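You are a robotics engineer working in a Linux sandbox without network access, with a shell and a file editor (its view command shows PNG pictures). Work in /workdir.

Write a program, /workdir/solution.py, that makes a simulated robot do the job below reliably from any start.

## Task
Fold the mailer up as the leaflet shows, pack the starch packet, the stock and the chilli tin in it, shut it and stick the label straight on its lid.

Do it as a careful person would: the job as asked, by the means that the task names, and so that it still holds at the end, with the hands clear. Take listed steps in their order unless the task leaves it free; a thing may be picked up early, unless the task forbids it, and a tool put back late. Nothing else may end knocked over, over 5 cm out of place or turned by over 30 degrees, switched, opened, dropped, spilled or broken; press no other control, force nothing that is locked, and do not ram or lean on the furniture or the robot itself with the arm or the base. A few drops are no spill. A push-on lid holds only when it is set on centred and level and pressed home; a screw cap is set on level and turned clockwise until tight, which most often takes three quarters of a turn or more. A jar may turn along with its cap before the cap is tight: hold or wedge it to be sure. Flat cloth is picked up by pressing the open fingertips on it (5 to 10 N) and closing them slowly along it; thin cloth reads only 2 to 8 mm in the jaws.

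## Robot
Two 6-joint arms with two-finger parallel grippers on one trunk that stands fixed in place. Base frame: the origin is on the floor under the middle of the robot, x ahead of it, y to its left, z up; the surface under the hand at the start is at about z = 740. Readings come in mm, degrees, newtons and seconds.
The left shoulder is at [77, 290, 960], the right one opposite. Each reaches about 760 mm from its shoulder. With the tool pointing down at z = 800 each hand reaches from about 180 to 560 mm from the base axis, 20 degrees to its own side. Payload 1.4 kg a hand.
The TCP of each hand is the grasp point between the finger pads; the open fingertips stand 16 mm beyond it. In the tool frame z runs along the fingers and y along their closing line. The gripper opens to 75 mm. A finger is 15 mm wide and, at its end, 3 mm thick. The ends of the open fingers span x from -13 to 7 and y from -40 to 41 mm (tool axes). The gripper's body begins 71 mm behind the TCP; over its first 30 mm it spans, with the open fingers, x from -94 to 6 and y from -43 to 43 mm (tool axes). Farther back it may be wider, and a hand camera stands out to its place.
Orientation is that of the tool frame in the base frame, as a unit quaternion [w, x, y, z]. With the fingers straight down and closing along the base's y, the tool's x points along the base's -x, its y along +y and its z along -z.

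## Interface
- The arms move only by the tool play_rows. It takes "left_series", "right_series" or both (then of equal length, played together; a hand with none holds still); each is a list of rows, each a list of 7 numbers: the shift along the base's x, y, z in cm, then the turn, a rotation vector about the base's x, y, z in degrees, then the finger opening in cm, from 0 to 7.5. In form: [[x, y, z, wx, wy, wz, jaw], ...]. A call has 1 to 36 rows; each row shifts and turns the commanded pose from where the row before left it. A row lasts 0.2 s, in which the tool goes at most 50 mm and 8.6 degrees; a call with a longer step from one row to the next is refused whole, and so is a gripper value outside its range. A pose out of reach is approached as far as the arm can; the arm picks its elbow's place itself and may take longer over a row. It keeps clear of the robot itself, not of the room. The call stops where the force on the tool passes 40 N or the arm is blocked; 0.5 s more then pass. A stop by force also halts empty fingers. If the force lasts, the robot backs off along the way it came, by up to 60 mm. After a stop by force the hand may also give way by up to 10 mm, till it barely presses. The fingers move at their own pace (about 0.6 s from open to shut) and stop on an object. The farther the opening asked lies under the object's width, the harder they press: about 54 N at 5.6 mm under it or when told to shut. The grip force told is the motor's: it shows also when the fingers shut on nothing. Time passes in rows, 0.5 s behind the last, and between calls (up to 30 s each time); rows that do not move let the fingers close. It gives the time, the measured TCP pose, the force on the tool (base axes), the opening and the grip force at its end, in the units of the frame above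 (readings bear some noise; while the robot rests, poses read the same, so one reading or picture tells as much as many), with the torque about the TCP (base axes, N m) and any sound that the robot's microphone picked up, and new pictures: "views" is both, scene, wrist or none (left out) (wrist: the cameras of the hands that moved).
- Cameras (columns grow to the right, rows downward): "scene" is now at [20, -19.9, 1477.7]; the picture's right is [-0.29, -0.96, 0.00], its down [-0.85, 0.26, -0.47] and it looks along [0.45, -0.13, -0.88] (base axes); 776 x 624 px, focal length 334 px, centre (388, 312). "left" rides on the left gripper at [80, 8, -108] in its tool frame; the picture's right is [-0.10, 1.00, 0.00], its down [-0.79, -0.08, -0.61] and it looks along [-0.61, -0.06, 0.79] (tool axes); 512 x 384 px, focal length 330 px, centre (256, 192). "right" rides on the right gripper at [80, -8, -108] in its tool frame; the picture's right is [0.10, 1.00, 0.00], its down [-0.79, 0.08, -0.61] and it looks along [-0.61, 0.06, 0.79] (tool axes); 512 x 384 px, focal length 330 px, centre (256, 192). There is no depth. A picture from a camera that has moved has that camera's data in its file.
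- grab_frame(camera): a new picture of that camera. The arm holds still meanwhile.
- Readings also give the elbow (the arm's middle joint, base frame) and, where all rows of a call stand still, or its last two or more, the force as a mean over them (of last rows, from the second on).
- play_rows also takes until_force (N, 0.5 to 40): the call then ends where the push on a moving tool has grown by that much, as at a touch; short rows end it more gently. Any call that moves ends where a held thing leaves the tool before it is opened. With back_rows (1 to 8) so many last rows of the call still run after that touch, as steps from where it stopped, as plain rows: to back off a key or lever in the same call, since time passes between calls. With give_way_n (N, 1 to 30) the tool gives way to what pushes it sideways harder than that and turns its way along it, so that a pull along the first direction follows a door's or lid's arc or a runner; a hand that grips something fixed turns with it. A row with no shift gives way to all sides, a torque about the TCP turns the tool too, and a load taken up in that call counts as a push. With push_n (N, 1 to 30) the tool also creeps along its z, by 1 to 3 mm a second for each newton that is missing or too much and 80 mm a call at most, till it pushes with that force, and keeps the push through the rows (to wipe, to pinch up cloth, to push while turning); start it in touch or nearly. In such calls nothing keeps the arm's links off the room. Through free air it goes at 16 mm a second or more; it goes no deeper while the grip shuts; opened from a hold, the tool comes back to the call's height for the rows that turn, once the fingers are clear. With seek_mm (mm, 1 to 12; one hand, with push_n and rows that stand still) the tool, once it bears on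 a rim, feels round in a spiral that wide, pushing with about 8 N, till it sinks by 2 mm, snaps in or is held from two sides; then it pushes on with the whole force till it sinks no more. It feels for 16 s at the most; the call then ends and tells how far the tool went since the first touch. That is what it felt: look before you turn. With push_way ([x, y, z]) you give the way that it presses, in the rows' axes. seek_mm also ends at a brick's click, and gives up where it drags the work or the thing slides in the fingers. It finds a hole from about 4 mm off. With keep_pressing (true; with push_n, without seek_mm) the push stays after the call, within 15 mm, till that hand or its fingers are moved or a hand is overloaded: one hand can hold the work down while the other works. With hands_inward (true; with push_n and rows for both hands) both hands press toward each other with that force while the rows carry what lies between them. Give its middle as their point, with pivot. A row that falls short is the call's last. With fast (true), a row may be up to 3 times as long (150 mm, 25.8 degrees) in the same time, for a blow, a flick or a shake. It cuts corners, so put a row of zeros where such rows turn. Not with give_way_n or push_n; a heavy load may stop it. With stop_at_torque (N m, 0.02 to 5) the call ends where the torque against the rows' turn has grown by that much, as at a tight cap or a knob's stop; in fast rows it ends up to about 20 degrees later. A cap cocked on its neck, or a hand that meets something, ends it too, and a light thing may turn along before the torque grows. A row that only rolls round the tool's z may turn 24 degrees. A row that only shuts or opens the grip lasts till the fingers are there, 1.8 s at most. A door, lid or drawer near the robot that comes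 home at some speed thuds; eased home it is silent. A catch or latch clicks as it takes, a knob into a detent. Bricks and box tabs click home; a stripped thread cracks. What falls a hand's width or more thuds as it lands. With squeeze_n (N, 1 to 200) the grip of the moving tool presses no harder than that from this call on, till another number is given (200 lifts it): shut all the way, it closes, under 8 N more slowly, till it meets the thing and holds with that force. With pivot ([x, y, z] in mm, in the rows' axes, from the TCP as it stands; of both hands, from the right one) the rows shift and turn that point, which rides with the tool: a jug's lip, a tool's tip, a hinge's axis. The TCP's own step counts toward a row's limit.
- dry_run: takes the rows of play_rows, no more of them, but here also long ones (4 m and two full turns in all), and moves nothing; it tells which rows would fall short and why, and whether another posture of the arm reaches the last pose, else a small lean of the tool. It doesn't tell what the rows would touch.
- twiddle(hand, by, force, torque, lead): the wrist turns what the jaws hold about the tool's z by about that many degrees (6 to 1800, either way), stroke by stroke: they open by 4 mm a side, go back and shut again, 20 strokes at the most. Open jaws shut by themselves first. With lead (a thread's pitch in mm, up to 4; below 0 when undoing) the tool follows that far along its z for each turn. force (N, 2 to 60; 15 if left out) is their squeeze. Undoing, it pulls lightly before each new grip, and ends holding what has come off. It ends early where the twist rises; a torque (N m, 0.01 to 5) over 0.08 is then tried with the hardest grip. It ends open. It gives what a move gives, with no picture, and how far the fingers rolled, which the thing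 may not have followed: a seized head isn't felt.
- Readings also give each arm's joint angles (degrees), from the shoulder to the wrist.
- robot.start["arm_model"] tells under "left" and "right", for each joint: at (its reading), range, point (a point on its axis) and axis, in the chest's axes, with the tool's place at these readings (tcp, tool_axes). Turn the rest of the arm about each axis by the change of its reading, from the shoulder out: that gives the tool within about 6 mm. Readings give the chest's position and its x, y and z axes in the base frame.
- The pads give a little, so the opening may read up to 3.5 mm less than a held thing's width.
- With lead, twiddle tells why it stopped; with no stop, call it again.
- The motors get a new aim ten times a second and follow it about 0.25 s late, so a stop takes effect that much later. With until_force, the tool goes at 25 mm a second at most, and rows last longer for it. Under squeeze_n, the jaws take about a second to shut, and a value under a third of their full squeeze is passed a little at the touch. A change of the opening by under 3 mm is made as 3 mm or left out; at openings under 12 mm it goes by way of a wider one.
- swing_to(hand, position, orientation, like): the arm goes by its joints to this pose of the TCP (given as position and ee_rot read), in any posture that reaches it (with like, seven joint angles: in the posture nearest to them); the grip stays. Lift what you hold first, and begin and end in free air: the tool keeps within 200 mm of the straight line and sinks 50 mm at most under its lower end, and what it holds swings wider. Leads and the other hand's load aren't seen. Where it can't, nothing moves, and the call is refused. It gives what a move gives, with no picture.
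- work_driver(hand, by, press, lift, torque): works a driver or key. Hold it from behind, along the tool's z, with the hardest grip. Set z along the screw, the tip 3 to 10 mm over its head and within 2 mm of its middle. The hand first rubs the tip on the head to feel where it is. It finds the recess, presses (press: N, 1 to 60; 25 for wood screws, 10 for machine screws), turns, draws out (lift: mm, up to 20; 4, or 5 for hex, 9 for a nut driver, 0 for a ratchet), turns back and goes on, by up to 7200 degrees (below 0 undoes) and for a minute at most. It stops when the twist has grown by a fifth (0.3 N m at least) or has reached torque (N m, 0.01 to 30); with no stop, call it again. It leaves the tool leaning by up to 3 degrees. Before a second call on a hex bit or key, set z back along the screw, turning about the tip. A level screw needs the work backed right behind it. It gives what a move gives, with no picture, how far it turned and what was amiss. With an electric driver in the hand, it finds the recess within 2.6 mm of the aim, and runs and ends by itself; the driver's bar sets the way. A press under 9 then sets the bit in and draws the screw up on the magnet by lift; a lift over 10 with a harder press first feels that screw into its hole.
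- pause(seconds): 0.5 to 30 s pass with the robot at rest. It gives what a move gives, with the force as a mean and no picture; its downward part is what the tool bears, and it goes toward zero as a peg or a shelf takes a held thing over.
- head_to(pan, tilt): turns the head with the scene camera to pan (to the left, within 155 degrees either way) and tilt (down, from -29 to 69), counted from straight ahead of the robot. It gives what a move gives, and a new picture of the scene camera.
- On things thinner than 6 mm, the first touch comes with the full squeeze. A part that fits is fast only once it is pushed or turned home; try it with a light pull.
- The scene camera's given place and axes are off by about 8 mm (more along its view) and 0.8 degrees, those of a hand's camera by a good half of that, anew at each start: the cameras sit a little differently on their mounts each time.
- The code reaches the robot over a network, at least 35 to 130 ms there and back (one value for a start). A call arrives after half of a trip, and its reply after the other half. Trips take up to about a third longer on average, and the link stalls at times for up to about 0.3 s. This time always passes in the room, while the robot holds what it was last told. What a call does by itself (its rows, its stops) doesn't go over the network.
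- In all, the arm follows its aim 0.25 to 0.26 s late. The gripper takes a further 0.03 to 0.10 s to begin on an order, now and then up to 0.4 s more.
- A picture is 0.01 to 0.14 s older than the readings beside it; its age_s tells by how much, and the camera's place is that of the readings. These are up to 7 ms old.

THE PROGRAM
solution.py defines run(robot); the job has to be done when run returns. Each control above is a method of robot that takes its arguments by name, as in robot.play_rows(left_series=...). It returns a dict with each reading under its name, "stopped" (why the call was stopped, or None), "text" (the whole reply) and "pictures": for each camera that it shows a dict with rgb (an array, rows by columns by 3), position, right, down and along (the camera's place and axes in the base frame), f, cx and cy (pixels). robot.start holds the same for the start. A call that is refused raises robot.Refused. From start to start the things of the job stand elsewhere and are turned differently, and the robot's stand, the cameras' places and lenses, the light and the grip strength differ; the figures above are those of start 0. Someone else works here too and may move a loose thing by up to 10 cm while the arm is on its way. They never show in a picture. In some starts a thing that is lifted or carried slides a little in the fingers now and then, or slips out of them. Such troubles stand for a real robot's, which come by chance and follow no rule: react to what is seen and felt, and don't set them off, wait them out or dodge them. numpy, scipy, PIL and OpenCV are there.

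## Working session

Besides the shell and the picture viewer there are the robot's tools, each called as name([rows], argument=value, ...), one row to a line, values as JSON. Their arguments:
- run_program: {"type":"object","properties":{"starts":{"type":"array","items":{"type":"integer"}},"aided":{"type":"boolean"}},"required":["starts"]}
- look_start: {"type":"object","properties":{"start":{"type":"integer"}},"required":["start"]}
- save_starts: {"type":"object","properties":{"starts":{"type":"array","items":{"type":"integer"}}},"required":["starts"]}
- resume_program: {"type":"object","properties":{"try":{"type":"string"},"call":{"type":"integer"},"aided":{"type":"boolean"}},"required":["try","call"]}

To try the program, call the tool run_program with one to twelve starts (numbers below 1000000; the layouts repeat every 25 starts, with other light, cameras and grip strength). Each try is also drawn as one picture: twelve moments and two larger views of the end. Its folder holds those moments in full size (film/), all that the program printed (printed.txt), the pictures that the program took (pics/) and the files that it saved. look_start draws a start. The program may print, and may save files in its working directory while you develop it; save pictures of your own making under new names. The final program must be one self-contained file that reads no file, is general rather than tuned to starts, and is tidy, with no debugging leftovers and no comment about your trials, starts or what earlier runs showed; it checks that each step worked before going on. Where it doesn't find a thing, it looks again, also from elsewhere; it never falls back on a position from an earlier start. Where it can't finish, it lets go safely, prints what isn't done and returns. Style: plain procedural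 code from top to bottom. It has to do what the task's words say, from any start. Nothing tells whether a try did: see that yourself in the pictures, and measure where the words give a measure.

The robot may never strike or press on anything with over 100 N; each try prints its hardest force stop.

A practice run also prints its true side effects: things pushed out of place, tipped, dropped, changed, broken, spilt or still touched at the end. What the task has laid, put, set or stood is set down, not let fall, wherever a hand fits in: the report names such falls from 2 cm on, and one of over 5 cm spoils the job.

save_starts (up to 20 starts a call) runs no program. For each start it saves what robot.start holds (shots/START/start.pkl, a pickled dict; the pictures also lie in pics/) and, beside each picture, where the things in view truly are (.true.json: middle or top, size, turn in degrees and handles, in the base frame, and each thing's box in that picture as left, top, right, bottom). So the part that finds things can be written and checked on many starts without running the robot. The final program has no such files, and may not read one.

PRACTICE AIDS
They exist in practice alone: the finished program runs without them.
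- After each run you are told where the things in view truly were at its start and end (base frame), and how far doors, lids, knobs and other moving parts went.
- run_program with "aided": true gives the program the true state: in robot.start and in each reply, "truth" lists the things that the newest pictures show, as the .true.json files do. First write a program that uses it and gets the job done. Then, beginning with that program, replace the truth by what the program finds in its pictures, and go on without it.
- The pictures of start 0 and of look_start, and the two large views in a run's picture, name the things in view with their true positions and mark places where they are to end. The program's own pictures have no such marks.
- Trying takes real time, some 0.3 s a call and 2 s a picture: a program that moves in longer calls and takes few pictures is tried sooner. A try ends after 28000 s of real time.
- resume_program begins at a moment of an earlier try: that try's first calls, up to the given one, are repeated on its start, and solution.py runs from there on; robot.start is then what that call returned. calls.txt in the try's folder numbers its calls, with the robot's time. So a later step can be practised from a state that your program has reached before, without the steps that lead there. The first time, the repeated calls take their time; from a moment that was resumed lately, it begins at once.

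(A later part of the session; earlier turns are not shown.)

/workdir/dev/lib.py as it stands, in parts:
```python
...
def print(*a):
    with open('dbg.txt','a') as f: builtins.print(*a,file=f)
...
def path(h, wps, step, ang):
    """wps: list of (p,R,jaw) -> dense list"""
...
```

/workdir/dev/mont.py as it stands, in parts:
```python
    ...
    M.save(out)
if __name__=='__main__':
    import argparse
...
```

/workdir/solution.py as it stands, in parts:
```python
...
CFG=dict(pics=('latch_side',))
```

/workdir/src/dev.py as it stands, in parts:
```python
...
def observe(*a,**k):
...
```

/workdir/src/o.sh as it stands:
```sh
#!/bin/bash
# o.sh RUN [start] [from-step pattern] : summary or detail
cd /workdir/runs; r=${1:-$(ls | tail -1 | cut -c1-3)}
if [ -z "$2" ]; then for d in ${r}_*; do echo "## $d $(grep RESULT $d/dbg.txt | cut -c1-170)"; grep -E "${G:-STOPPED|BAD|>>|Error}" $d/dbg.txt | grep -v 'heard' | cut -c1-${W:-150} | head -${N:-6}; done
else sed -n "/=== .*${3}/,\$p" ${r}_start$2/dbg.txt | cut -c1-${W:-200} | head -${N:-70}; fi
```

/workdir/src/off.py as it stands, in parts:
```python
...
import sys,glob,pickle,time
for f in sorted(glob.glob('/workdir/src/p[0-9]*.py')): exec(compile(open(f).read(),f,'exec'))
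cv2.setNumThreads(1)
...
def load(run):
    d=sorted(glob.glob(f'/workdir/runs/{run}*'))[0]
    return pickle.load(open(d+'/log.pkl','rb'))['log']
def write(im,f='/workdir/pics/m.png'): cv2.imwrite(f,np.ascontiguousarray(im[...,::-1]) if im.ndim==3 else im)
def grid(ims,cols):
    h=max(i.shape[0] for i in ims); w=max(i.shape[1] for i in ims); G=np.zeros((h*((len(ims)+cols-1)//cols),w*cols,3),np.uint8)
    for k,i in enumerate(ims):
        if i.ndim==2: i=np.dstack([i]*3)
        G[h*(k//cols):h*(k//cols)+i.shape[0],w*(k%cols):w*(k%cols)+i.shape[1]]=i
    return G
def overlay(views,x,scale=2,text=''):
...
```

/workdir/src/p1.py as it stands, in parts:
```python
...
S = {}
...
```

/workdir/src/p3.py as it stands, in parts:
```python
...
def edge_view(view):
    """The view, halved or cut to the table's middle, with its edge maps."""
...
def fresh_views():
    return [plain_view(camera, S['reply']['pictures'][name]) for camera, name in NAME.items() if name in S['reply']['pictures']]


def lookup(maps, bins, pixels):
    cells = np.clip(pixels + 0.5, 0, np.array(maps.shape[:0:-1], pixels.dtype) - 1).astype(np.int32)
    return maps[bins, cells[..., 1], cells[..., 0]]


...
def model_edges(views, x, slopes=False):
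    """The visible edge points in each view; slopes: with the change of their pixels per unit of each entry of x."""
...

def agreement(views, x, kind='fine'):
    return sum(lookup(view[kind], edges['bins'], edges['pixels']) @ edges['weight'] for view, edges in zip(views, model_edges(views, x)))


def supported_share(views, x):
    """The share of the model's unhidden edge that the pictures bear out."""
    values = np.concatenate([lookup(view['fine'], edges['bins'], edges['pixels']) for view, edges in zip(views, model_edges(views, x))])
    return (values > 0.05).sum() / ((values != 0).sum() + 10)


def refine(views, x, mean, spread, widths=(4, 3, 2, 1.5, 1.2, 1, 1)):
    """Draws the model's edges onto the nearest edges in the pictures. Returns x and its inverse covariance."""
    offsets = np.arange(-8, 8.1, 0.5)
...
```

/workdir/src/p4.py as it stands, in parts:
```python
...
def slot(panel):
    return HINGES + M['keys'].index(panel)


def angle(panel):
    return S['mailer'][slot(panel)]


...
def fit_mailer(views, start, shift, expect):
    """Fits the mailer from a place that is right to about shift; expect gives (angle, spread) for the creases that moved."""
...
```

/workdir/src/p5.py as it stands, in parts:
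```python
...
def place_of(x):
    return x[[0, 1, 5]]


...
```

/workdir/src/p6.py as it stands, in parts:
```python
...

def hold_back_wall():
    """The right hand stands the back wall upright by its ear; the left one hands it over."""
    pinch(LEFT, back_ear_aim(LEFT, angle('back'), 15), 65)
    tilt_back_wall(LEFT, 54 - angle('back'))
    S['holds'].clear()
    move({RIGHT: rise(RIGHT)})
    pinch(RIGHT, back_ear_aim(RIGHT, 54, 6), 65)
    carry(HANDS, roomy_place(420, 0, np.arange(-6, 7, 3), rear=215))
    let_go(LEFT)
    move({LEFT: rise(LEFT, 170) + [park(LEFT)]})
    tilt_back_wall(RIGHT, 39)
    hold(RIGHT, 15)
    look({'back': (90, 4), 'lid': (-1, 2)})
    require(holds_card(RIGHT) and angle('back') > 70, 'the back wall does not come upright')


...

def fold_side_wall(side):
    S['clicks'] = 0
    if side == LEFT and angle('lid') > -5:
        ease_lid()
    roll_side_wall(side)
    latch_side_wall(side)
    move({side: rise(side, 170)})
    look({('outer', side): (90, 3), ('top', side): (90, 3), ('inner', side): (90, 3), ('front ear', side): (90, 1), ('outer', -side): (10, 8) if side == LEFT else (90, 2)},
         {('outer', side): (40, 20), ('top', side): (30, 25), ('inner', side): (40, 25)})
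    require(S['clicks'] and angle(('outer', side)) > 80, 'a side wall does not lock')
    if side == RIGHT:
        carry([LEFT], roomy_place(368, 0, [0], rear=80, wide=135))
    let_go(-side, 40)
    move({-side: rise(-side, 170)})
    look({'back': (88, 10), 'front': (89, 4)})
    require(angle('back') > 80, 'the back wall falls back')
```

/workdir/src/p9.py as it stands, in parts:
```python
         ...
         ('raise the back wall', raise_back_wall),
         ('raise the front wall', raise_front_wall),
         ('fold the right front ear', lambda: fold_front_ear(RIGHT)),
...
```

```bash
cd /workdir
src/o.sh 067; for s in 0 3 17; do N=30 W=170 src/o.sh 067 $s "raise the front" | sed 's/raise_front_wall/rfw/g'; done; tail -8 runs/067_start5/dbg.txt | cut -c1-200
```

```text
## 067_start0 RESULT FAILED raise the front wall: Trouble('a pose is out of reach')
   >> left hand out of reach, approached as far as the arm can row 16 (row 16: the arm would meet the robot's body; short by 5.0 mm and 1.0 degrees)
## 067_start12 RESULT FAILED fold the left side wall: Trouble('a side wall does not lock')
   VISION BAD q=0.62 at [368.  83.   1.] err[ 0.1 -0.9 -0.4] FW-49 RFE+38 2.3s
   VISION BAD q=0.71 at [368.  81.   1.] err[ 0.4 -2.  -0.3] LFE+38 1.6s
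   VISION BAD q=0.63 at [386.  37.   3.] err[ 2.1 -1.1 -0.3] RO-17 1.7s
## 067_start14 RESULT FAILED fold the left side wall: Trouble('stopped in row 9 (right hand): the arm was blocked; the commanded pose is now the measured one')
   VISION BAD q=0.67 at [384.  31.  -3.] err[-2.4 -0.2 -0.6] FW-23 RFE+39 2.3s
   VISION BAD q=0.73 at [386.  31.  -3.] err[-0.3 -0.9 -0.7] LFE+36 1.4s
   STOPPED stopped in row 9 (right hand): the arm was blocked; the commanded pose is now the measured one
## 067_start17 RESULT FAILED raise the front wall: Trouble('the front wall does not stay up')
## 067_start21 RESULT FAILED fold the left side wall: Trouble('a side wall does not lock')
## 067_start3 RESULT FAILED raise the front wall: Trouble('stopped in row 10 (right hand): the force on the tool passed its limit at 40 N (the readings are from after the stop); the co
   STOPPED stopped in row 10 (right hand): the force on the tool passed its limit at 40 N (the readings are from after the stop); the commanded pose i
## 067_start5 RESULT FAILED lay the blank straight: Trouble('a pose is out of reach')
   >> left hand out of reach, approached as far as the arm can row 1 (row 1: joint 6 at its end (1 is at the shoulder); short by 28.0 mm and 5.0 degre
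## 067_start9 RESULT FAILED fold the left side wall: Trouble('stopped in row 7 (right hand): the arm was blocked; the commanded pose is now the measured one')
   VISION BAD q=0.63 at [402.  10.  -2.] err[-1.6  0.8  0.6] FW-24 LFE+37 RFE+39 2.4s
   VISION BAD q=0.70 at [474.  24. -26.] err[0.6 1.3 0.1] RBE+24 3.8s
   STOPPED stopped in row 7 (right hand): the arm was blocked; the commanded pose is now the measured one
=== raise the front wall: call 65 t=198.4
#66 rfw/pinch:714 R[52 -107 81]e[-1 1 -2]F[-2 0 0]w35 M[0 -1 0]
#67 rfw/pinch:715 L[-44 216 180]e[-2 0 0]F[-2 0 -1]w50 R[81 -110 47]e[3 1 1]F[-2 0 0]w2.2 M[-1 1 1]
#68 rfw/tilt_back_wall:829 L[-48 216 180]e[-1 0 0]F[-1 1 0]w50 R[93 -111 37]e[3 0 1]F[-2 0 1]w2.2 M[3 1 1]t20
#69 rfw:860 L[-115 89 84]e[0 -1 5]F[0 0 1]w59 M[3 1 1]t20
   >> left hand out of reach, approached as far as the arm can row 16 (row 16: the arm would meet the robot's body; short by 5.0 mm and 1.0 degrees)

#70 <module>:74 L[-115 89 84]e[0 0 0]F[1 0 1]w59 R[93 -111 37]e[3 0 1]F[-3 1 2]w2.2 M[3 1 1]t20
RESULT FAILED raise the front wall: Trouble('a pose is out of reach')
=== raise the front wall: call 56 t=160.8
#57 rfw/pinch:714 R[51 -107 84]e[-1 1 1]F[-1 0 0]w35 M[0 -2 0]
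#58 rfw/pinch:715 L[-43 216 181]e[-2 -1 1]F[-2 0 -1]w50 R[77 -112 45]e[1 -2 0]F[-2 -1 1]w2.2 M[-1 -2 1]
#59 rfw/tilt_back_wall:829 L[-51 215 181]e[-2 -1 1]F[-2 0 0]w50 R[92 -110 37]e[2 -2 1]F[-4 0 2]w2.2 M[3 -2 0]t20
#60 rfw:860 L[-117 92 77]e[0 1 -2]F[1 2 2]w59 M[3 -2 0]t20
#61 rfw:861 L[-77 93 55]e[0 1 2]F[0 -1 2]w59 M[3 -2 0]t20
#62 rfw/tilt_back_wall:829 R[86 -110 40]e[1 0 1]F[5 2 3]w2.2 M[4 -1 0]t18
#63 rfw/let_go:722 L[-84 93 55]e[0 2 2]F[-1 0 1]w59 R[54 -111 113]e[1 -2 -2]F[4 1 -1]w36 M[10 -1 0]t31 BW=34
#64 rfw:865 R[14 -56 44]e[1 1 1]F[0 0 1]w44 M[10 -1 0]t31
#65 rfw:866 L[-78 93 54]e[0 2 1]F[0 0 1]w59 R[18 -58 18]e[-1 0 5]F[-2 -2 3]w44 M[4 -1 0]t18
#66 rfw:867 L[-90 94 45]e[-7 8 -7]F[-1 0 0]w59 R[17 -57 7]e[-2 2 4]F[1 0 2]w44 M[6 1 -2]t6 FW=19
   STOPPED stopped in row 10 (right hand): the force on the tool passed its limit at 40 N (the readings are from after the stop); the commanded pose is now the measured o

#67 <module>:74 L[-90 94 45]e[0 0 0]F[-1 0 0]w59 R[17 -57 7]e[0 0 0]F[0 1 3]w44 M[6 1 -2]t6
RESULT FAILED raise the front wall: Trouble('stopped in row 10 (right hand): the force on the tool passed its limit at 40 N (the readings are from after the stop); the co
=== raise the front wall: call 67 t=195.8
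#68 rfw/pinch:714 R[48 -108 84]e[-4 0 2]F[-3 -2 1]w35 M[0 -2 0]
#69 rfw/pinch:715 L[-39 216 179]e[0 2 -1]F[-2 0 0]w50 R[81 -110 46]e[4 2 0]F[-1 -1 1]w2.0 M[-1 0 1]
#70 rfw/tilt_back_wall:829 L[-43 216 179]e[0 2 -1]F[-2 1 0]w50 R[92 -109 37]e[4 2 1]F[-4 -2 2]w2.0 M[3 0 1]t20
#71 rfw:860 L[-114 93 81]e[1 1 2]F[1 -2 1]w59 M[3 0 1]t20
#72 rfw:861 L[-78 91 51]e[-2 0 -2]F[0 0 1]w59 M[3 0 1]t20
#73 rfw/tilt_back_wall:829 R[88 -109 40]e[4 3 1]F[4 1 2]w2.0 M[3 1 1]t17
#74 rfw/let_go:722 L[-83 91 50]e[-2 0 -2]F[0 0 2]w59 R[56 -110 112]e[3 2 -3]F[1 0 -1]w36 M[8 1 1]t29 BW=34
#75 rfw:865 R[16 -56 43]e[3 4 0]F[3 1 1]w44 M[8 1 1]t29
#76 rfw:866 L[-77 91 50]e[-2 0 -2]F[0 -2 1]w59 R[18 -59 17]e[-1 0 4]F[4 2 3]w44 M[2 1 1]t17
#77 rfw:867 L[-78 91 48]e[-1 4 -5]F[-3 1 -5]w59 R[17 -61 -2]e[-5 -1 -5]F[2 1 27]w44 M[2 2 -1] FW=37
#78 rfw/hold:699 R[17 -61 -2]e[-5 -1 -5]F[2 1 27]w44 M[2 2 -1]
#79 rfw/fold:759 L[-72 91 59]e[-2 4 -8]F[-2 0 -7]w59 M[3 2 -1] FW=47
#80 rfw/fold:759 L[-58 90 71]e[-4 4 -11]F[-3 1 -6]w59 M[4 3 -2] FW=71
#81 rfw/fold:759 L[-13 67 106]e[21 -19 23]F[-1 2 2]w59 M[4 3 -2] FW=52
#82 rfw/fold:759 L[-22 103 56]e[-7 16 -17]F[1 -1 1]w59 M[4 3 -2] FW=49
#83 rfw/fold:759 L[-2 82 57]e[1 -5 -6]F[-1 2 2]w59 M[4 3 -2]
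#84 rfw/hold:699 R[18 -59 1]e[-2 2 -2]F[2 2 12]w44 M[4 3 -2]
#85 rfw/fold:759 L[-8 96 27]e[-12 9 -26]F[-1 0 -1]w59 M[4 3 -2]
#86 rfw/fold:759 L[14 79 32]e[4 -9 -9]F[-2 -1 1]w59 M[4 3 -2]
#87 rfw/fold:759 L[12 85 21]e[-3 -3 -8]F[-4 -1 11]w59 M[4 3 -2]
#88 rfw:872 L[-103 84 116]e[0 0 -2]F[1 0 -2]w59 R[18 -60 0]e[-2 0 -3]F[1 1 23]w44 M[4 3 -2]
#89 rfw/look:621 L[-61 210 177]e[1 0 -3]F[-4 0 -1]w50 M[4 3 -2]
   see q=0.68 at [401.  17.  -2.] err[-1.   1.5  0.2]  2.2s

#90 <module>:74 L[-61 210 178]e[1 0 -2]F[-3 0 -2]w50 R[18 -60 0]e[-2 0 -3]F[1 1 24]w44 M[1 -2 0]
RESULT FAILED raise the front wall: Trouble('the front wall does not stay up')
   see q=0.48 [ 456.  -163.5   61.6]
   gauge [ 4.  14.5  1.6] [-1.8 -0.2  0.7  2.5  1.3 -0.4  4.3  3.   2.1  0.6 -0.1  0.1] [ 1.2 -0.5  0.4 -2.4 -1.7  1.9  0.2 -4.3 -0.2  0.1 -0.1 -0. ]
=== lay the blank straight: call 9 t=43.4
#10 align_blank/drag_blank:773 L[-43 214 176]e[-103 160 148]F[0 -1 0]w50 R[-68 -162 85]e[-8 -108 57]F[5 -3 -1]w50 M[0 0 0]
   >> left hand out of reach, approached as far as the arm can row 1 (row 1: joint 6 at its end (1 is at the shoulder); short by 28.0 mm and 5.0 degrees)

#11 <module>:74 L[-43 214 176]e[0 0 0]F[-1 2 0]w50 R[-68 -161 85]e[0 0 0]F[3 -2 -1]w50 M[0 0 0]
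RESULT FAILED lay the blank straight: Trouble('a pose is out of reach')
```

```bash
cd /workdir && for s in 9 14; do N=22 W=150 src/o.sh 067 $s "stand the back" | sed 's/hold_back_wall/hbw/g;s/fold_side_wall/fsw/'; done; for s in 12 21; do grep -A14 'roll_side_wall:97[5-9]' runs/067_start$s/dbg.txt | head -17 | cut -c1-140 | cut -d' ' -f1,3-; done
```

```text
=== stand the back wall upright: call 102 t=305.4
#103 hbw/pinch:714 L[68 111 87]e[1 0 -1]F[-5 3 0]w36 M[0 -1 -1]
#104 hbw/pinch:715 L[81 113 45]e[2 2 1]F[-1 0 2]w2.0 M[0 -1 -1]
#105 hbw/tilt_back_wall:829 L[64 112 50]e[1 1 1]F[4 -1 1]w2.0 M[0 -1 -1]
#106 hbw:909 R[-24 -182 112]e[0 0 -1]F[1 0 -1]w46 M[0 -1 -1] BW=52
#107 hbw/pinch:714 R[62 -110 93]e[1 -2 0]F[2 0 2]w36 M[0 -1 -1]
#108 hbw/pinch:715 R[66 -109 46]e[1 -1 -2]F[-1 -1 2]w2.0 M[0 -1 -1]
#109 hbw/carry:742 L[65 113 50]e[-1 2 1]F[-4 0 2]w2.0 R[66 -110 47]e[-1 -1 -2]F[0 0 1]w2.0 M[14 -1 1]
#110 hbw/let_go:722 L[21 110 115]e[1 -2 1]F[6 -3 0]w36 M[-2 -1 0]
#111 hbw:913 L[-50 216 181]e[0 0 1]F[-2 0 0]w51 M[-2 -1 0]
#112 hbw/tilt_back_wall:829 R[35 -110 37]e[-1 -1 -3]F[2 1 3]w2.0 M[-2 -1 0] BW=90
#113 hbw/hold:699 R[32 -112 33]e[-5 -3 -7]F[-1 0 14]w2.0 M[-2 -1 0]
#114 hbw/look:621 L[-49 216 181]e[0 0 1]F[-2 0 -1]w51 M[-2 -1 0]
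   see q=0.75 at [420.  10.   0.] err[1.5 0.9 0.3]  0.7s
=== fold the left side wall: call 114 t=333.9
#115 fsw/ease_lid:932 L[19 -5 236]e[-2 -1 -2]F[-2 2 1]w0.0 M[-2 -1 0]
#116 fsw/ease_lid:933 L[24 -9 239]e[2 0 1]F[3 -2 0]w0.0 R[36 -124 33]e[-2 -6 -7]F[0 0 13]w2.0 M[53 13 -26] LID=-4 RBE=65
#117 fsw/ease_lid:934 L[-125 91 240]e[1 0 2]F[-1 0 -3]w0.0 M[53 13 -26]
#118 ease_lid/look:621 L[-181 135 182]e[1 0 2]F[-4 0 -1]w50 M[53 13 -26]t1
   VISION BAD q=0.70 at [474.  24. -26.] err[0.6 1.3 0.1] RBE+24 3.8s
#119 fsw/roll_side_wall:970 L[-238 69 182]e[2 1 2]F[1 0 0]w50 R[54 -129 40]e[7 5 8]F[1 0 0]w2.1 M[28 -10 -16]t27 BW=74 RBE=53 RO=23 RT=3
   STOPPED stopped in row 7 (right hand): the arm was blocked; the commanded pose is now the measured one
=== stand the back wall upright: call 105 t=290.7
#106 hbw/pinch:714 L[68 111 88]e[-1 2 -1]F[-2 1 0]w36 M[1 0 1]
#107 hbw/pinch:715 L[81 109 44]e[0 0 -1]F[-3 2 0]w2.1 M[1 0 1]
#108 hbw/tilt_back_wall:829 L[64 108 48]e[-1 -1 -1]F[4 -2 2]w2.1 M[1 0 1]
#109 hbw:909 R[-25 -181 116]e[1 0 2]F[0 1 -2]w47 M[1 0 1] BW=52
#110 hbw/pinch:714 R[56 -113 96]e[-1 -2 3]F[-2 0 0]w35 M[1 0 1]
#111 hbw/pinch:715 R[64 -112 48]e[1 0 0]F[0 0 2]w2.1 M[1 1 1]
#112 hbw/carry:742 L[64 111 48]e[-1 1 -1]F[2 0 0]w2.1 R[64 -109 49]e[0 1 0]F[0 0 2]w2.1 M[24 14 1]
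#113 hbw/let_go:722 L[23 108 117]e[4 -2 3]F[3 0 -1]w36 M[0 0 0]
#114 hbw:913 L[-48 214 182]e[2 -1 2]F[-4 -1 0]w51 M[0 0 0]
#115 hbw/tilt_back_wall:829 L[-41 214 182]e[2 -1 2]F[-1 0 -1]w51 R[31 -111 40]e[2 2 0]F[1 0 2]w2.1 M[1 2 2] BW=91
#116 hbw/hold:699 R[27 -113 36]e[-2 0 -4]F[1 1 15]w2.1 M[1 2 2]
#117 hbw/look:621 L[-41 214 182]e[2 -1 2]F[-3 0 0]w51 M[1 2 2]
   see q=0.76 at [410.  46.  -1.] err[-1.2 -0.2 -0.7]  0.7s
=== fold the left side wall: call 117 t=319.3
#118 fsw/ease_lid:932 L[18 -7 235]e[0 -1 -3]F[0 0 1]w0.0 M[1 0 1]
#119 fsw/ease_lid:933 L[69 -7 242]e[1 0 4]F[2 -1 0]w0.0 M[1 0 1] LID=-7
#120 fsw/ease_lid:934 L[-19 150 242]e[1 0 4]F[2 -1 0]w0.0 M[1 0 1]
#121 ease_lid/look:621 L[-50 215 182]e[-1 0 2]F[-5 0 -1]w50 M[1 0 1]
   see q=0.76 at [410.  47.  -1.] err[-1.2 -0.2 -0.6]  0.7s
#122 fsw/roll_side_wall:970 L[-195 131 182]e[0 -1 2]F[0 0 0]w50 R[44 -132 39]e[3 4 4]F[0 0 1]w2.1 M[59 5 -28]t28 BW=79 RBE=64 RO=26
   STOPPED stopped in row 9 (right hand): the arm was blocked; the commanded pose is now the measured one
#117 L[20 187 69]e[0 1 -1]F[0 2 1]w64 R[31 -114 35]e[-7 0 -5]F[-4 -2 17]w2.0 M[-2 1 0] LO=58 LT=5 LI=5 RO=
#118 L[21 127 79]e[0 5 -3]F[0 5 1]w64 M[-2 1 0] LFE=89 LO=85 LT=18 LI=14 LW=-3
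#119 L[25 108 73]e[4 10 -1]F[-2 3 6]w61 M[-2 1 0] LO=90 LT=36 LI=56
#120 L[17 104 24]e[-4 5 -4]F[-1 -2 2]w27 M[-2 1 0] LI=126
#121 L[23 104 20]e[-3 2 7]F[-5 0 13]w27 M[-1 1 0] LI=128
#122 L[19 106 12]e[-7 4 -1]F[-7 -2 31]w27 M[-1 1 0] LO=89 LT=50 LI=114
#123 L[26 113 20]e[0 5 4]F[-2 2 5]w8.6 M[-1 1 0] LO=90 LT=58 LI=121
#124 L[20 112 10]e[-5 4 -3]F[-6 -4 29]w14 M[-1 1 0] LO=90 LT=70 LI=105
#125 L[21 106 10]e[-5 4 -3]F[-6 -1 31]w27 M[-1 1 0] LT=71 LI=104
#126 L[27 112 19]e[2 5 3]F[-2 1 4]w8.6 M[-1 1 0] LT=68 LI=112
#127 L[19 112 8]e[-6 5 -5]F[-5 -1 31]w15 M[0 1 0] LT=71 LI=104
#128 L[21 106 10]e[-4 4 -3]F[-5 0 31]w28 M[0 1 0] LT=72 LI=103
#129 L[28 112 20]e[3 4 4]F[-2 1 2]w8.6 M[0 1 0] LT=69 LI=111
#130 L[20 112 8]e[-5 5 -5]F[-3 -4 30]w15 M[0 1 0] LT=71 LI=104
#131 L[22 107 10]e[-3 4 -3]F[-5 1 31]w28 M[0 1 0] LT=72 LI=103
#132 L[29 111 21]e[4 3 5]F[0 0 3]w8.9 M[0 1 0] LT=69 LI=111
#133 L[21 113 9]e[-4 5 -4]F[-4 -2 30]w15 M[0 1 0] LT=71 LI=104
#129 L[8 186 69]e[-3 0 0]F[-1 2 2]w65 R[29 -113 36]e[-3 -2 -4]F[-4 -3 18]w2.3 M[3 2 -2] LO=60 LT=5 LI=5 RO
#130 L[13 126 80]e[0 4 -2]F[2 5 -1]w65 M[3 2 -2] LO=85 LT=19 LI=15 LW=-3
#131 L[16 108 75]e[2 11 1]F[-1 3 3]w62 M[3 2 -2] LFE=90 LO=90 LT=36 LI=55
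#132 L[11 104 25]e[-3 5 -2]F[-1 -2 2]w28 M[3 2 -2] LI=123
#133 L[17 104 21]e[-2 1 8]F[-7 1 12]w29 M[4 2 -2] LO=90 LI=124
#134 L[13 106 13]e[-6 4 0]F[-8 -2 31]w27 M[4 2 -2] LO=89 LT=52 LI=111
#135 L[18 112 21]e[0 5 5]F[-4 2 5]w8.7 M[4 2 -2] LO=90 LT=59 LI=121
#136 L[14 112 12]e[-5 4 -1]F[-6 -2 31]w15 M[4 2 -2] LO=90 LT=69 LI=106
#137 L[15 106 12]e[-4 3 -1]F[-6 1 31]w28 M[4 2 -2] LO=89 LT=76 LI=88
#138 L[18 112 21]e[1 4 5]F[1 -2 3]w8.7 M[4 2 -3] LO=90 LT=69 LI=111
#139 L[11 112 11]e[-6 4 -2]F[-4 0 31]w15 M[4 2 -3] LT=70 LI=108
#140 L[13 106 12]e[-4 3 -1]F[-6 0 32]w28 M[4 2 -3] LO=90
#141 L[19 112 21]e[2 4 5]F[-1 1 4]w8.7 M[4 2 -3] LO=90 LT=68 LI=112
#142 L[11 113 11]e[-5 4 -2]F[-6 -1 33]w15 M[5 1 -3] LO=90 LT=70 LI=108
#143 L[14 106 12]e[-3 3 -1]F[-6 1 32]w28 M[5 2 -3]
#144 L[19 112 21]e[3 3 5]F[0 1 4]w8.7 M[5 1 -3] LO=90 LT=69 LI=111
#145 L[12 113 11]e[-4 4 -2]F[-5 0 33]w15 M[5 1 -3] LT=70 LI=109
```

```bash
cd /workdir && cat > src/v.py <<'E'
"""v.py RUN_START:call ... : re-run logged observations; overlay the truth (T) and the result (R)"""
import sys; sys.path.insert(0,'/workdir/src')
from off import *
import copy
def cases(specs):
    for spec in specs:
        run,_,calls=spec.partition(':')
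        for d in sorted(glob.glob(f'/workdir/runs/{run}*')):
            for l in pickle.load(open(d+'/log.pkl','rb'))['log']:
                if 'observe' in l and 'place' in l['observe'] and (not calls or str(l['n']) in calls.split(',') or calls in l['where']): yield d.split('/')[-1],l
def restore(l):
    S.update(copy.deepcopy(l['observe']['S'])); S['reply']=l['r']
if __name__=='__main__':
    ims=[]
    for name,l in cases(sys.argv[1:]):
        o=l['observe']; restore(l); views=[edge_view(v) for v in fresh_views()]
        t=S['mailer'].copy(); t[[0,1,5]]=o['place']
        for k,v in o['angles'].items(): t[slot(k)]=v
        xs=[fit_mailer(views,S['mailer'],o['k'].get('shift',6),e) for e in o['a'] or [{}]]+[fit_mailer(views,t,2,{})]
        for x in xs: print(name,l['n'],'agr %.0f q %.2f'%(agreement(views,x),supported_share(views,x)),x[[0,1,5]]-o['place'],{str(k):round(x[slot(k)]-v) for k,v in o['angles'].items() if abs(x[slot(k)]-v)>6})
        ims+=overlay(views,max(xs[:-1],key=lambda x:agreement(views,x)),1.5,'R')+overlay(views,xs[-1],1.5,'T')
    write(grid(ims,4))
E
python3 src/v.py 067_start12:raise_front 067_start14:raise_front 067_start9:raise_front
```

```text
067_start12 77 agr 173 q 0.71 [ 2.2 -0.8 -0.2] {}
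067_start12 77 agr 168 q 0.65 [ 0.2 -0.9 -0.3] {'front': -21, "('front ear', -1)": 36}
067_start12 77 agr 175 q 0.67 [ 0.1 -0.9 -0.4] {'front': -49, "('front ear', -1)": 38}
067_start12 77 agr 165 q 0.69 [ 1.7 -0.5 -0.3] {}
067_start14 85 agr 179 q 0.72 [-1.1 -0.9 -0.6] {}
067_start14 85 agr 190 q 0.69 [-2.4 -0.2 -0.6] {'front': -23, "('front ear', -1)": 39}
067_start14 85 agr 180 q 0.68 [-2.4 -0.6 -0.6] {'front': -99, "('front ear', -1)": 41}
067_start14 85 agr 171 q 0.70 [-0.4 -0.4 -0.5] {}
067_start9 82 agr 170 q 0.72 [-0.4  0.5  0.7] {}
067_start9 82 agr 171 q 0.67 [-1.6  0.8  0.6] {'front': -24, "('front ear', 1)": 37, "('front ear', -1)": 39}
067_start9 82 agr 162 q 0.66 [-2.   0.7  0.6] {'front': -52, "('front ear', 1)": 39, "('front ear', -1)": 41}
067_start9 82 agr 169 q 0.72 [-0.2  0.5  0.6] {}
```

View /workdir/pics/m.png

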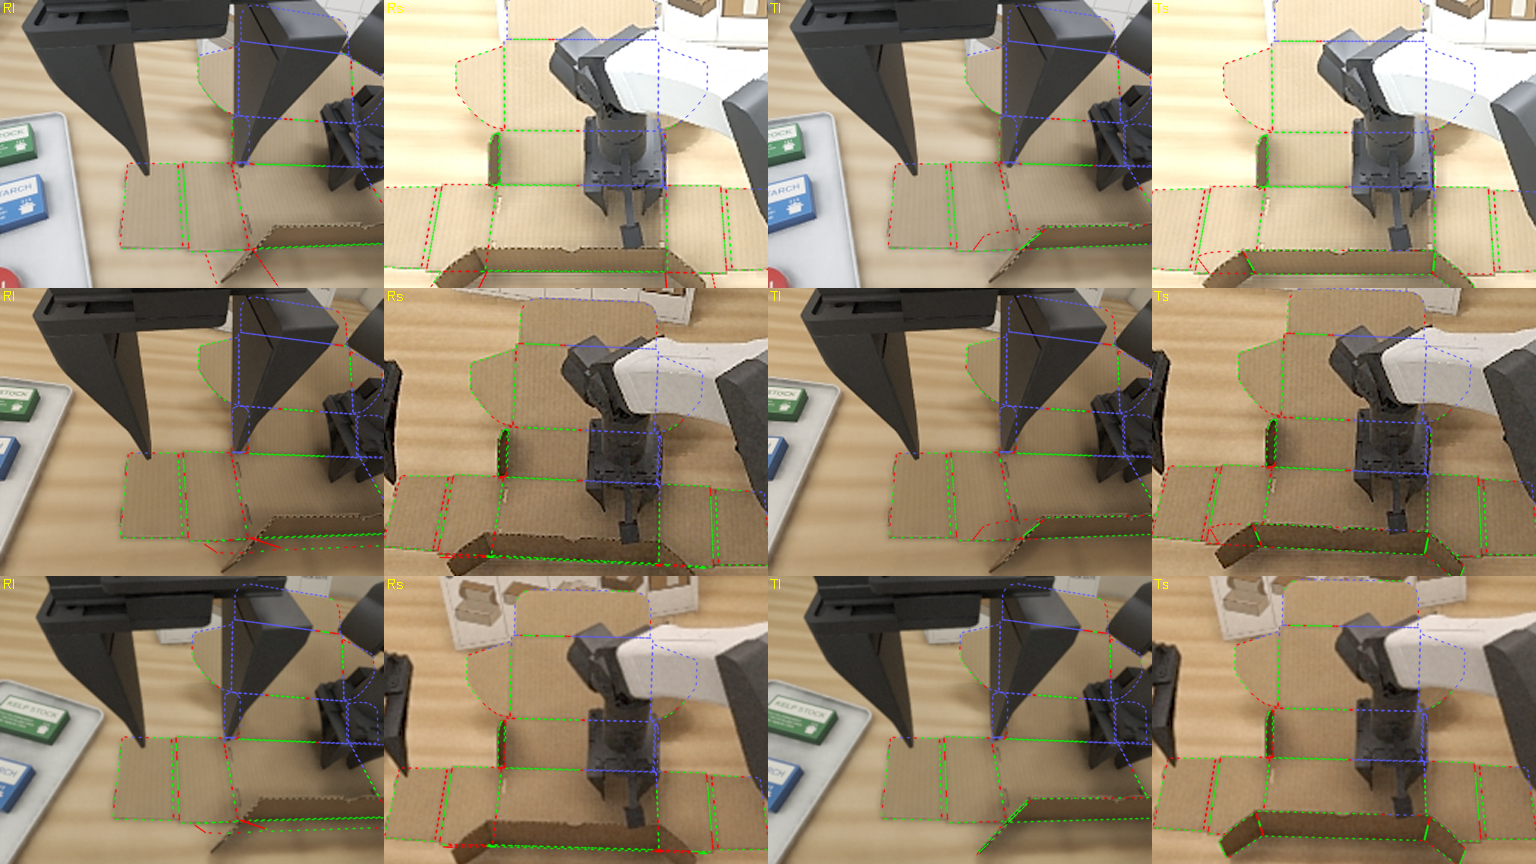

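```bash
cd /workdir && python3 - <<'E'
s=open('src/p3.py').read()
a=s.index("def agreement"); b=s.index("def supported_share")
s=s[:a]+'''def agreement(views, x, kind='fine'):
    """How much of the pictures' edge the model explains; edges of the model that coincide count once."""
    total = 0
    for view, edges in zip(views, model_edges(views, x)):
        pixels, normals = edges['pixels'].astype(np.float32), edges['normals'].astype(np.float32)
        across, along = ((pixels @ ways.T).T - (pixels * ways).sum(1)[:, None] for ways in (normals, normals[:, ::-1] * np.float32([1, -1])))
        overlap = np.maximum(0, 1 - (across / 2.5) ** 2) * np.maximum(0, 1 - np.abs(along) / 6) * (normals @ normals.T) ** 2
        total += lookup(view[kind], edges['bins'], pixels) @ (edges['weight'] / np.maximum(1, overlap @ edges['weight'] / 1.5))
    return total


'''+s[b:]
open('src/p3.py','w').write(s)
E
cat > src/ve.py <<'E'
"""ve.py specs: re-run logged observations and list the bad ones"""
import sys; sys.path.insert(0,'/workdir/src')
from v import *
import multiprocessing as mp
def one(i):
    name,l=C[i]; o=l['observe']; restore(l); t0=time.process_time()
    try: observe(*o['a'],**o['k'])
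    except Trouble as e: return name,l['n'],l['where'],None,str(e),0,0
    d=place_of(S['mailer'])-o['place']; views=[edge_view(v) for v in fresh_views()]
    sc=[round(agreement(views,fit_mailer(views,o['S']['mailer'],o['k'].get('shift',6),e))) for e in o['a']] if len(o['a'])>1 and '-s' in sys.argv else ''
    return name,l['n'],l['where'],d,{str(k):round(angle(k)-v) for k,v in o['angles'].items() if abs(angle(k)-v)>9},time.process_time()-t0,sc
C=list(cases([a for a in sys.argv[1:] if a[0]!='-'])); R=mp.Pool().map(one,range(len(C)))
for r in R:
    if r[3] is None or r[4] or (np.abs(r[3])>[5,5,2]).any() or r[6]: print(*r[:5],r[6])
D=np.array([r[3] for r in R if r[3] is not None]); print(len(R),'cases; rms',np.sqrt((D**2).mean(0)),'time %.1f'%np.mean([r[5] for r in R]))
E
nproc; time python3 src/ve.py 067 066 -s
```

```text
2
067_start0 32 fold_back_ear/look:621 [0.2 1.1 0.3] {} [203, 216]
067_start0 43 fold_back_ear/look:621 [0.2 0.8 0.3] {} [219, 209]
067_start0 54 fold_back_ear/look:621 [0.1 0.2 0.4] {} [230, 213]
067_start12 33 fold_back_ear/look:621 [ 0.9 -1.5  0. ] {} [206, 192]
067_start12 44 fold_back_ear/look:621 [ 0.2 -0.9 -0.5] {} [211, 205]
067_start12 77 raise_front_wall/look:621 [ 2.2 -0.8 -0.2] {} [124, 106, 107]
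067_start12 87 fold_front_ear/look:621 [ 0.4 -2.  -0.3] {"('front ear', 1)": 38} [157, 147]
067_start12 97 fold_front_ear/look:621 [ 2.4 -1.  -0.5] {} [157, 146]
067_start12 137 fold_side_wall/look:621 [ 2.9 -1.   0.1] {"('outer', -1)": -11} [90, 117]
067_start14 41 fold_back_ear/look:621 [-1.5 -0.7 -0.7] {} [243, 229]
067_start14 52 fold_back_ear/look:621 [-1.5  0.8 -0.5] {} [237, 226]
067_start14 85 raise_front_wall/look:621 [-1.1 -0.9 -0.6] {} [131, 118, 113]
067_start14 95 fold_front_ear/look:621 [-0.3 -0.9 -0.7] {"('front ear', 1)": 36} [163, 158]
067_start14 105 fold_front_ear/look:621 [-0.8  0.5 -0.9] {} [166, 160]
067_start17 34 fold_back_ear/look:621 [-0.7  1.9 -0.4] {} [218, 233]
067_start17 45 fold_back_ear/look:621 [-0.8  1.8 -0.3] {} [237, 224]
067_start17 56 fold_back_ear/look:621 [-0.2  2.6 -0.1] {} [246, 232]
067_start17 89 raise_front_wall/look:621 [-1.   1.5  0.2] {} [87, 135, 127]
067_start21 34 fold_back_ear/look:621 [-0.5  0.8 -0.1] {} [185, 176]
067_start21 45 fold_back_ear/look:621 [-0.6 -0.1  0.4] {} [177, 188]
067_start21 56 fold_back_ear/look:621 [ 0.3  0.4 -0.2] {} [195, 186]
067_start21 89 raise_front_wall/look:621 [0.6 0.5 0.1] {} [111, 95, 96]
067_start21 99 fold_front_ear/look:621 [ 1.2 -0.7 -0.2] {} [158, 153]
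067_start21 109 fold_front_ear/look:621 [0.7 2.8 0.4] {} [140, 130]
067_start21 149 fold_side_wall/look:621 [ 2.  -0.8  1.4] {"('top', 1)": -11, "('outer', -1)": -11} [88, 114]
067_start3 34 fold_back_ear/look:621 [-0.3  0.7  0.1] {} [191, 188]
067_start3 45 fold_back_ear/look:621 [-0.2  1.9  0.2] {} [201, 186]
067_start9 27 fold_back_ear/look:621 [-0.2  0.6 -0. ] {} [230, 220]
067_start9 38 fold_back_ear/look:621 [-0.6  0.5  0.4] {} [213, 225]
067_start9 49 fold_back_ear/look:621 [-0.5  0.7 -0.4] {} [233, 219]
067_start9 82 raise_front_wall/look:621 [-0.4  0.5  0.7] {} [124, 96, 104]
067_start9 92 fold_front_ear/look:621 [ 0.1  0.4 -0.4] {} [154, 151]
067_start9 102 fold_front_ear/look:621 [-0.4  0.7  0.6] {} [165, 155]
067_start9 118 ease_lid/look:621 [0.6 1.3 0.1] {"('back ear', -1)": 24} 
066_start7 137 fold_side_wall/look:621 [ 2.  -0.   0.6] {} [112, 100]
066_start7 171 fold_side_wall/look:621 [0.7 0.9 0.6] {} [119, 81]
67 cases; rms [1.4 1.2 0.4] time 2.5
real	1m34.039s
user	2m44.042s
sys	0m2.099s
```

```bash
cd /workdir && for s in 9 12 21; do grep -A12 'raise_front_wall:867' runs/067_start$s/dbg.txt | grep -v '^ ' | head -11 | cut -d' ' -f3- | sed 's/w59//;s/w60//;s/w44//' | cut -c1-130; echo; done
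```

```text
L[-81 89 49]e[-2 5 -4]F[-2 2 -6] R[15 -63 0]e[-5 -2 -3]F[1 1 28] M[4 4 -1] FW=36
R[15 -63 0]e[-5 -2 -3]F[1 0 28] M[4 4 -1]
L[-73 88 62]e[-2 4 -5]F[-1 3 -7] M[4 4 -1] FW=48
L[-57 88 74]e[-4 4 -8]F[-4 1 -7] M[4 4 -1] FW=70
L[-24 70 92]e[10 -14 10]F[-5 2 1] M[4 4 -2] FW=106
L[-14 89 74]e[1 4 0]F[-4 1 4] M[4 4 -2] FW=122
L[-3 88 65]e[0 3 1]F[-6 1 9] M[4 4 -2] FW=137 LFE=-4 RFE=-4
R[19 -61 3]e[-3 1 0]F[1 1 14] M[4 4 -2]
L[3 87 57]e[-2 1 4]F[-7 2 13] M[4 4 -2] FW=144 LFE=-19 RFE=-19
L[8 87 47]e[-3 1 6]F[-7 1 18]w58 M[4 4 -2] FW=152 LFE=-44 RFE=-44
L[12 87 36]e[-2 0 7]F[-7 0 26] M[5 4 -2] FW=161 LFE=-78 RFE=-78

L[-79 92 50]e[-2 7 -3]F[-2 0 -2] R[18 -62 -3]e[-5 -1 -6]F[1 3 28] M[2 4 -1] FW=38
R[17 -62 -3]e[-5 -1 -6]F[2 2 28] M[2 4 -1]
L[-71 91 64]e[-2 6 -3]F[-3 1 -6] M[2 4 -1] FW=50
L[-54 89 78]e[-3 4 -4]F[-4 2 -4] M[3 4 -1] FW=74
L[-27 76 86]e[5 -9 3]F[-5 2 0] M[3 4 -1] FW=104
L[-12 88 73]e[1 2 -1]F[-6 1 5] M[3 4 -1] FW=122
L[-2 87 63]e[0 1 0]F[-7 2 9] M[3 4 -1] FW=137 LFE=-4 RFE=-4
R[20 -60 2]e[-2 1 -1]F[3 3 14] M[3 4 -1]
L[4 87 54]e[-1 0 1]F[-8 0 12] M[4 4 -1] FW=145 LFE=-21 RFE=-21
L[10 86 43]e[-2 -1 2]F[-8 -2 18]w58 M[4 4 -1] FW=154 LFE=-50 RFE=-50
L[13 86 32]e[-3 -1 3]F[-9 -2 27]w58 M[4 4 -1] FW=162 LFE=-79 RFE=-79

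L[-78 93 49]e[0 6 -4]F[-3 2 -4] R[15 -61 -2]e[-7 -2 -5]F[2 2 29] M[2 1 -1] FW=39
R[15 -61 -2]e[-7 -2 -5]F[3 2 27] M[2 1 -1]
L[-71 93 62]e[-1 6 -4]F[-2 0 -9] M[2 1 -1] FW=51
L[-54 90 78]e[-1 4 -5]F[-4 1 -5] M[3 2 -2] FW=76
L[-28 76 86]e[6 -10 4]F[-5 2 0] M[4 2 -2] FW=104
L[-13 89 72]e[2 2 -2]F[-4 0 2] M[4 2 -2] FW=123
L[-3 88 63]e[0 1 0]F[-6 2 8] M[4 2 -2] FW=138 LFE=-5 RFE=-5
R[17 -59 2]e[-4 0 -1]F[-1 -1 14] M[4 2 -2]
L[3 88 54]e[-1 0 2]F[-9 0 14]w58 M[5 2 -2] FW=145 LFE=-22 RFE=-22
L[9 87 44]e[-1 -1 3]F[-8 -1 18]w58 M[5 2 -2] FW=154 LFE=-51 RFE=-51
L[12 87 33]e[-2 -1 4]F[-10 -1 28]w58 M[5 2 -2] FW=162 LFE=-79 RFE=-79
```

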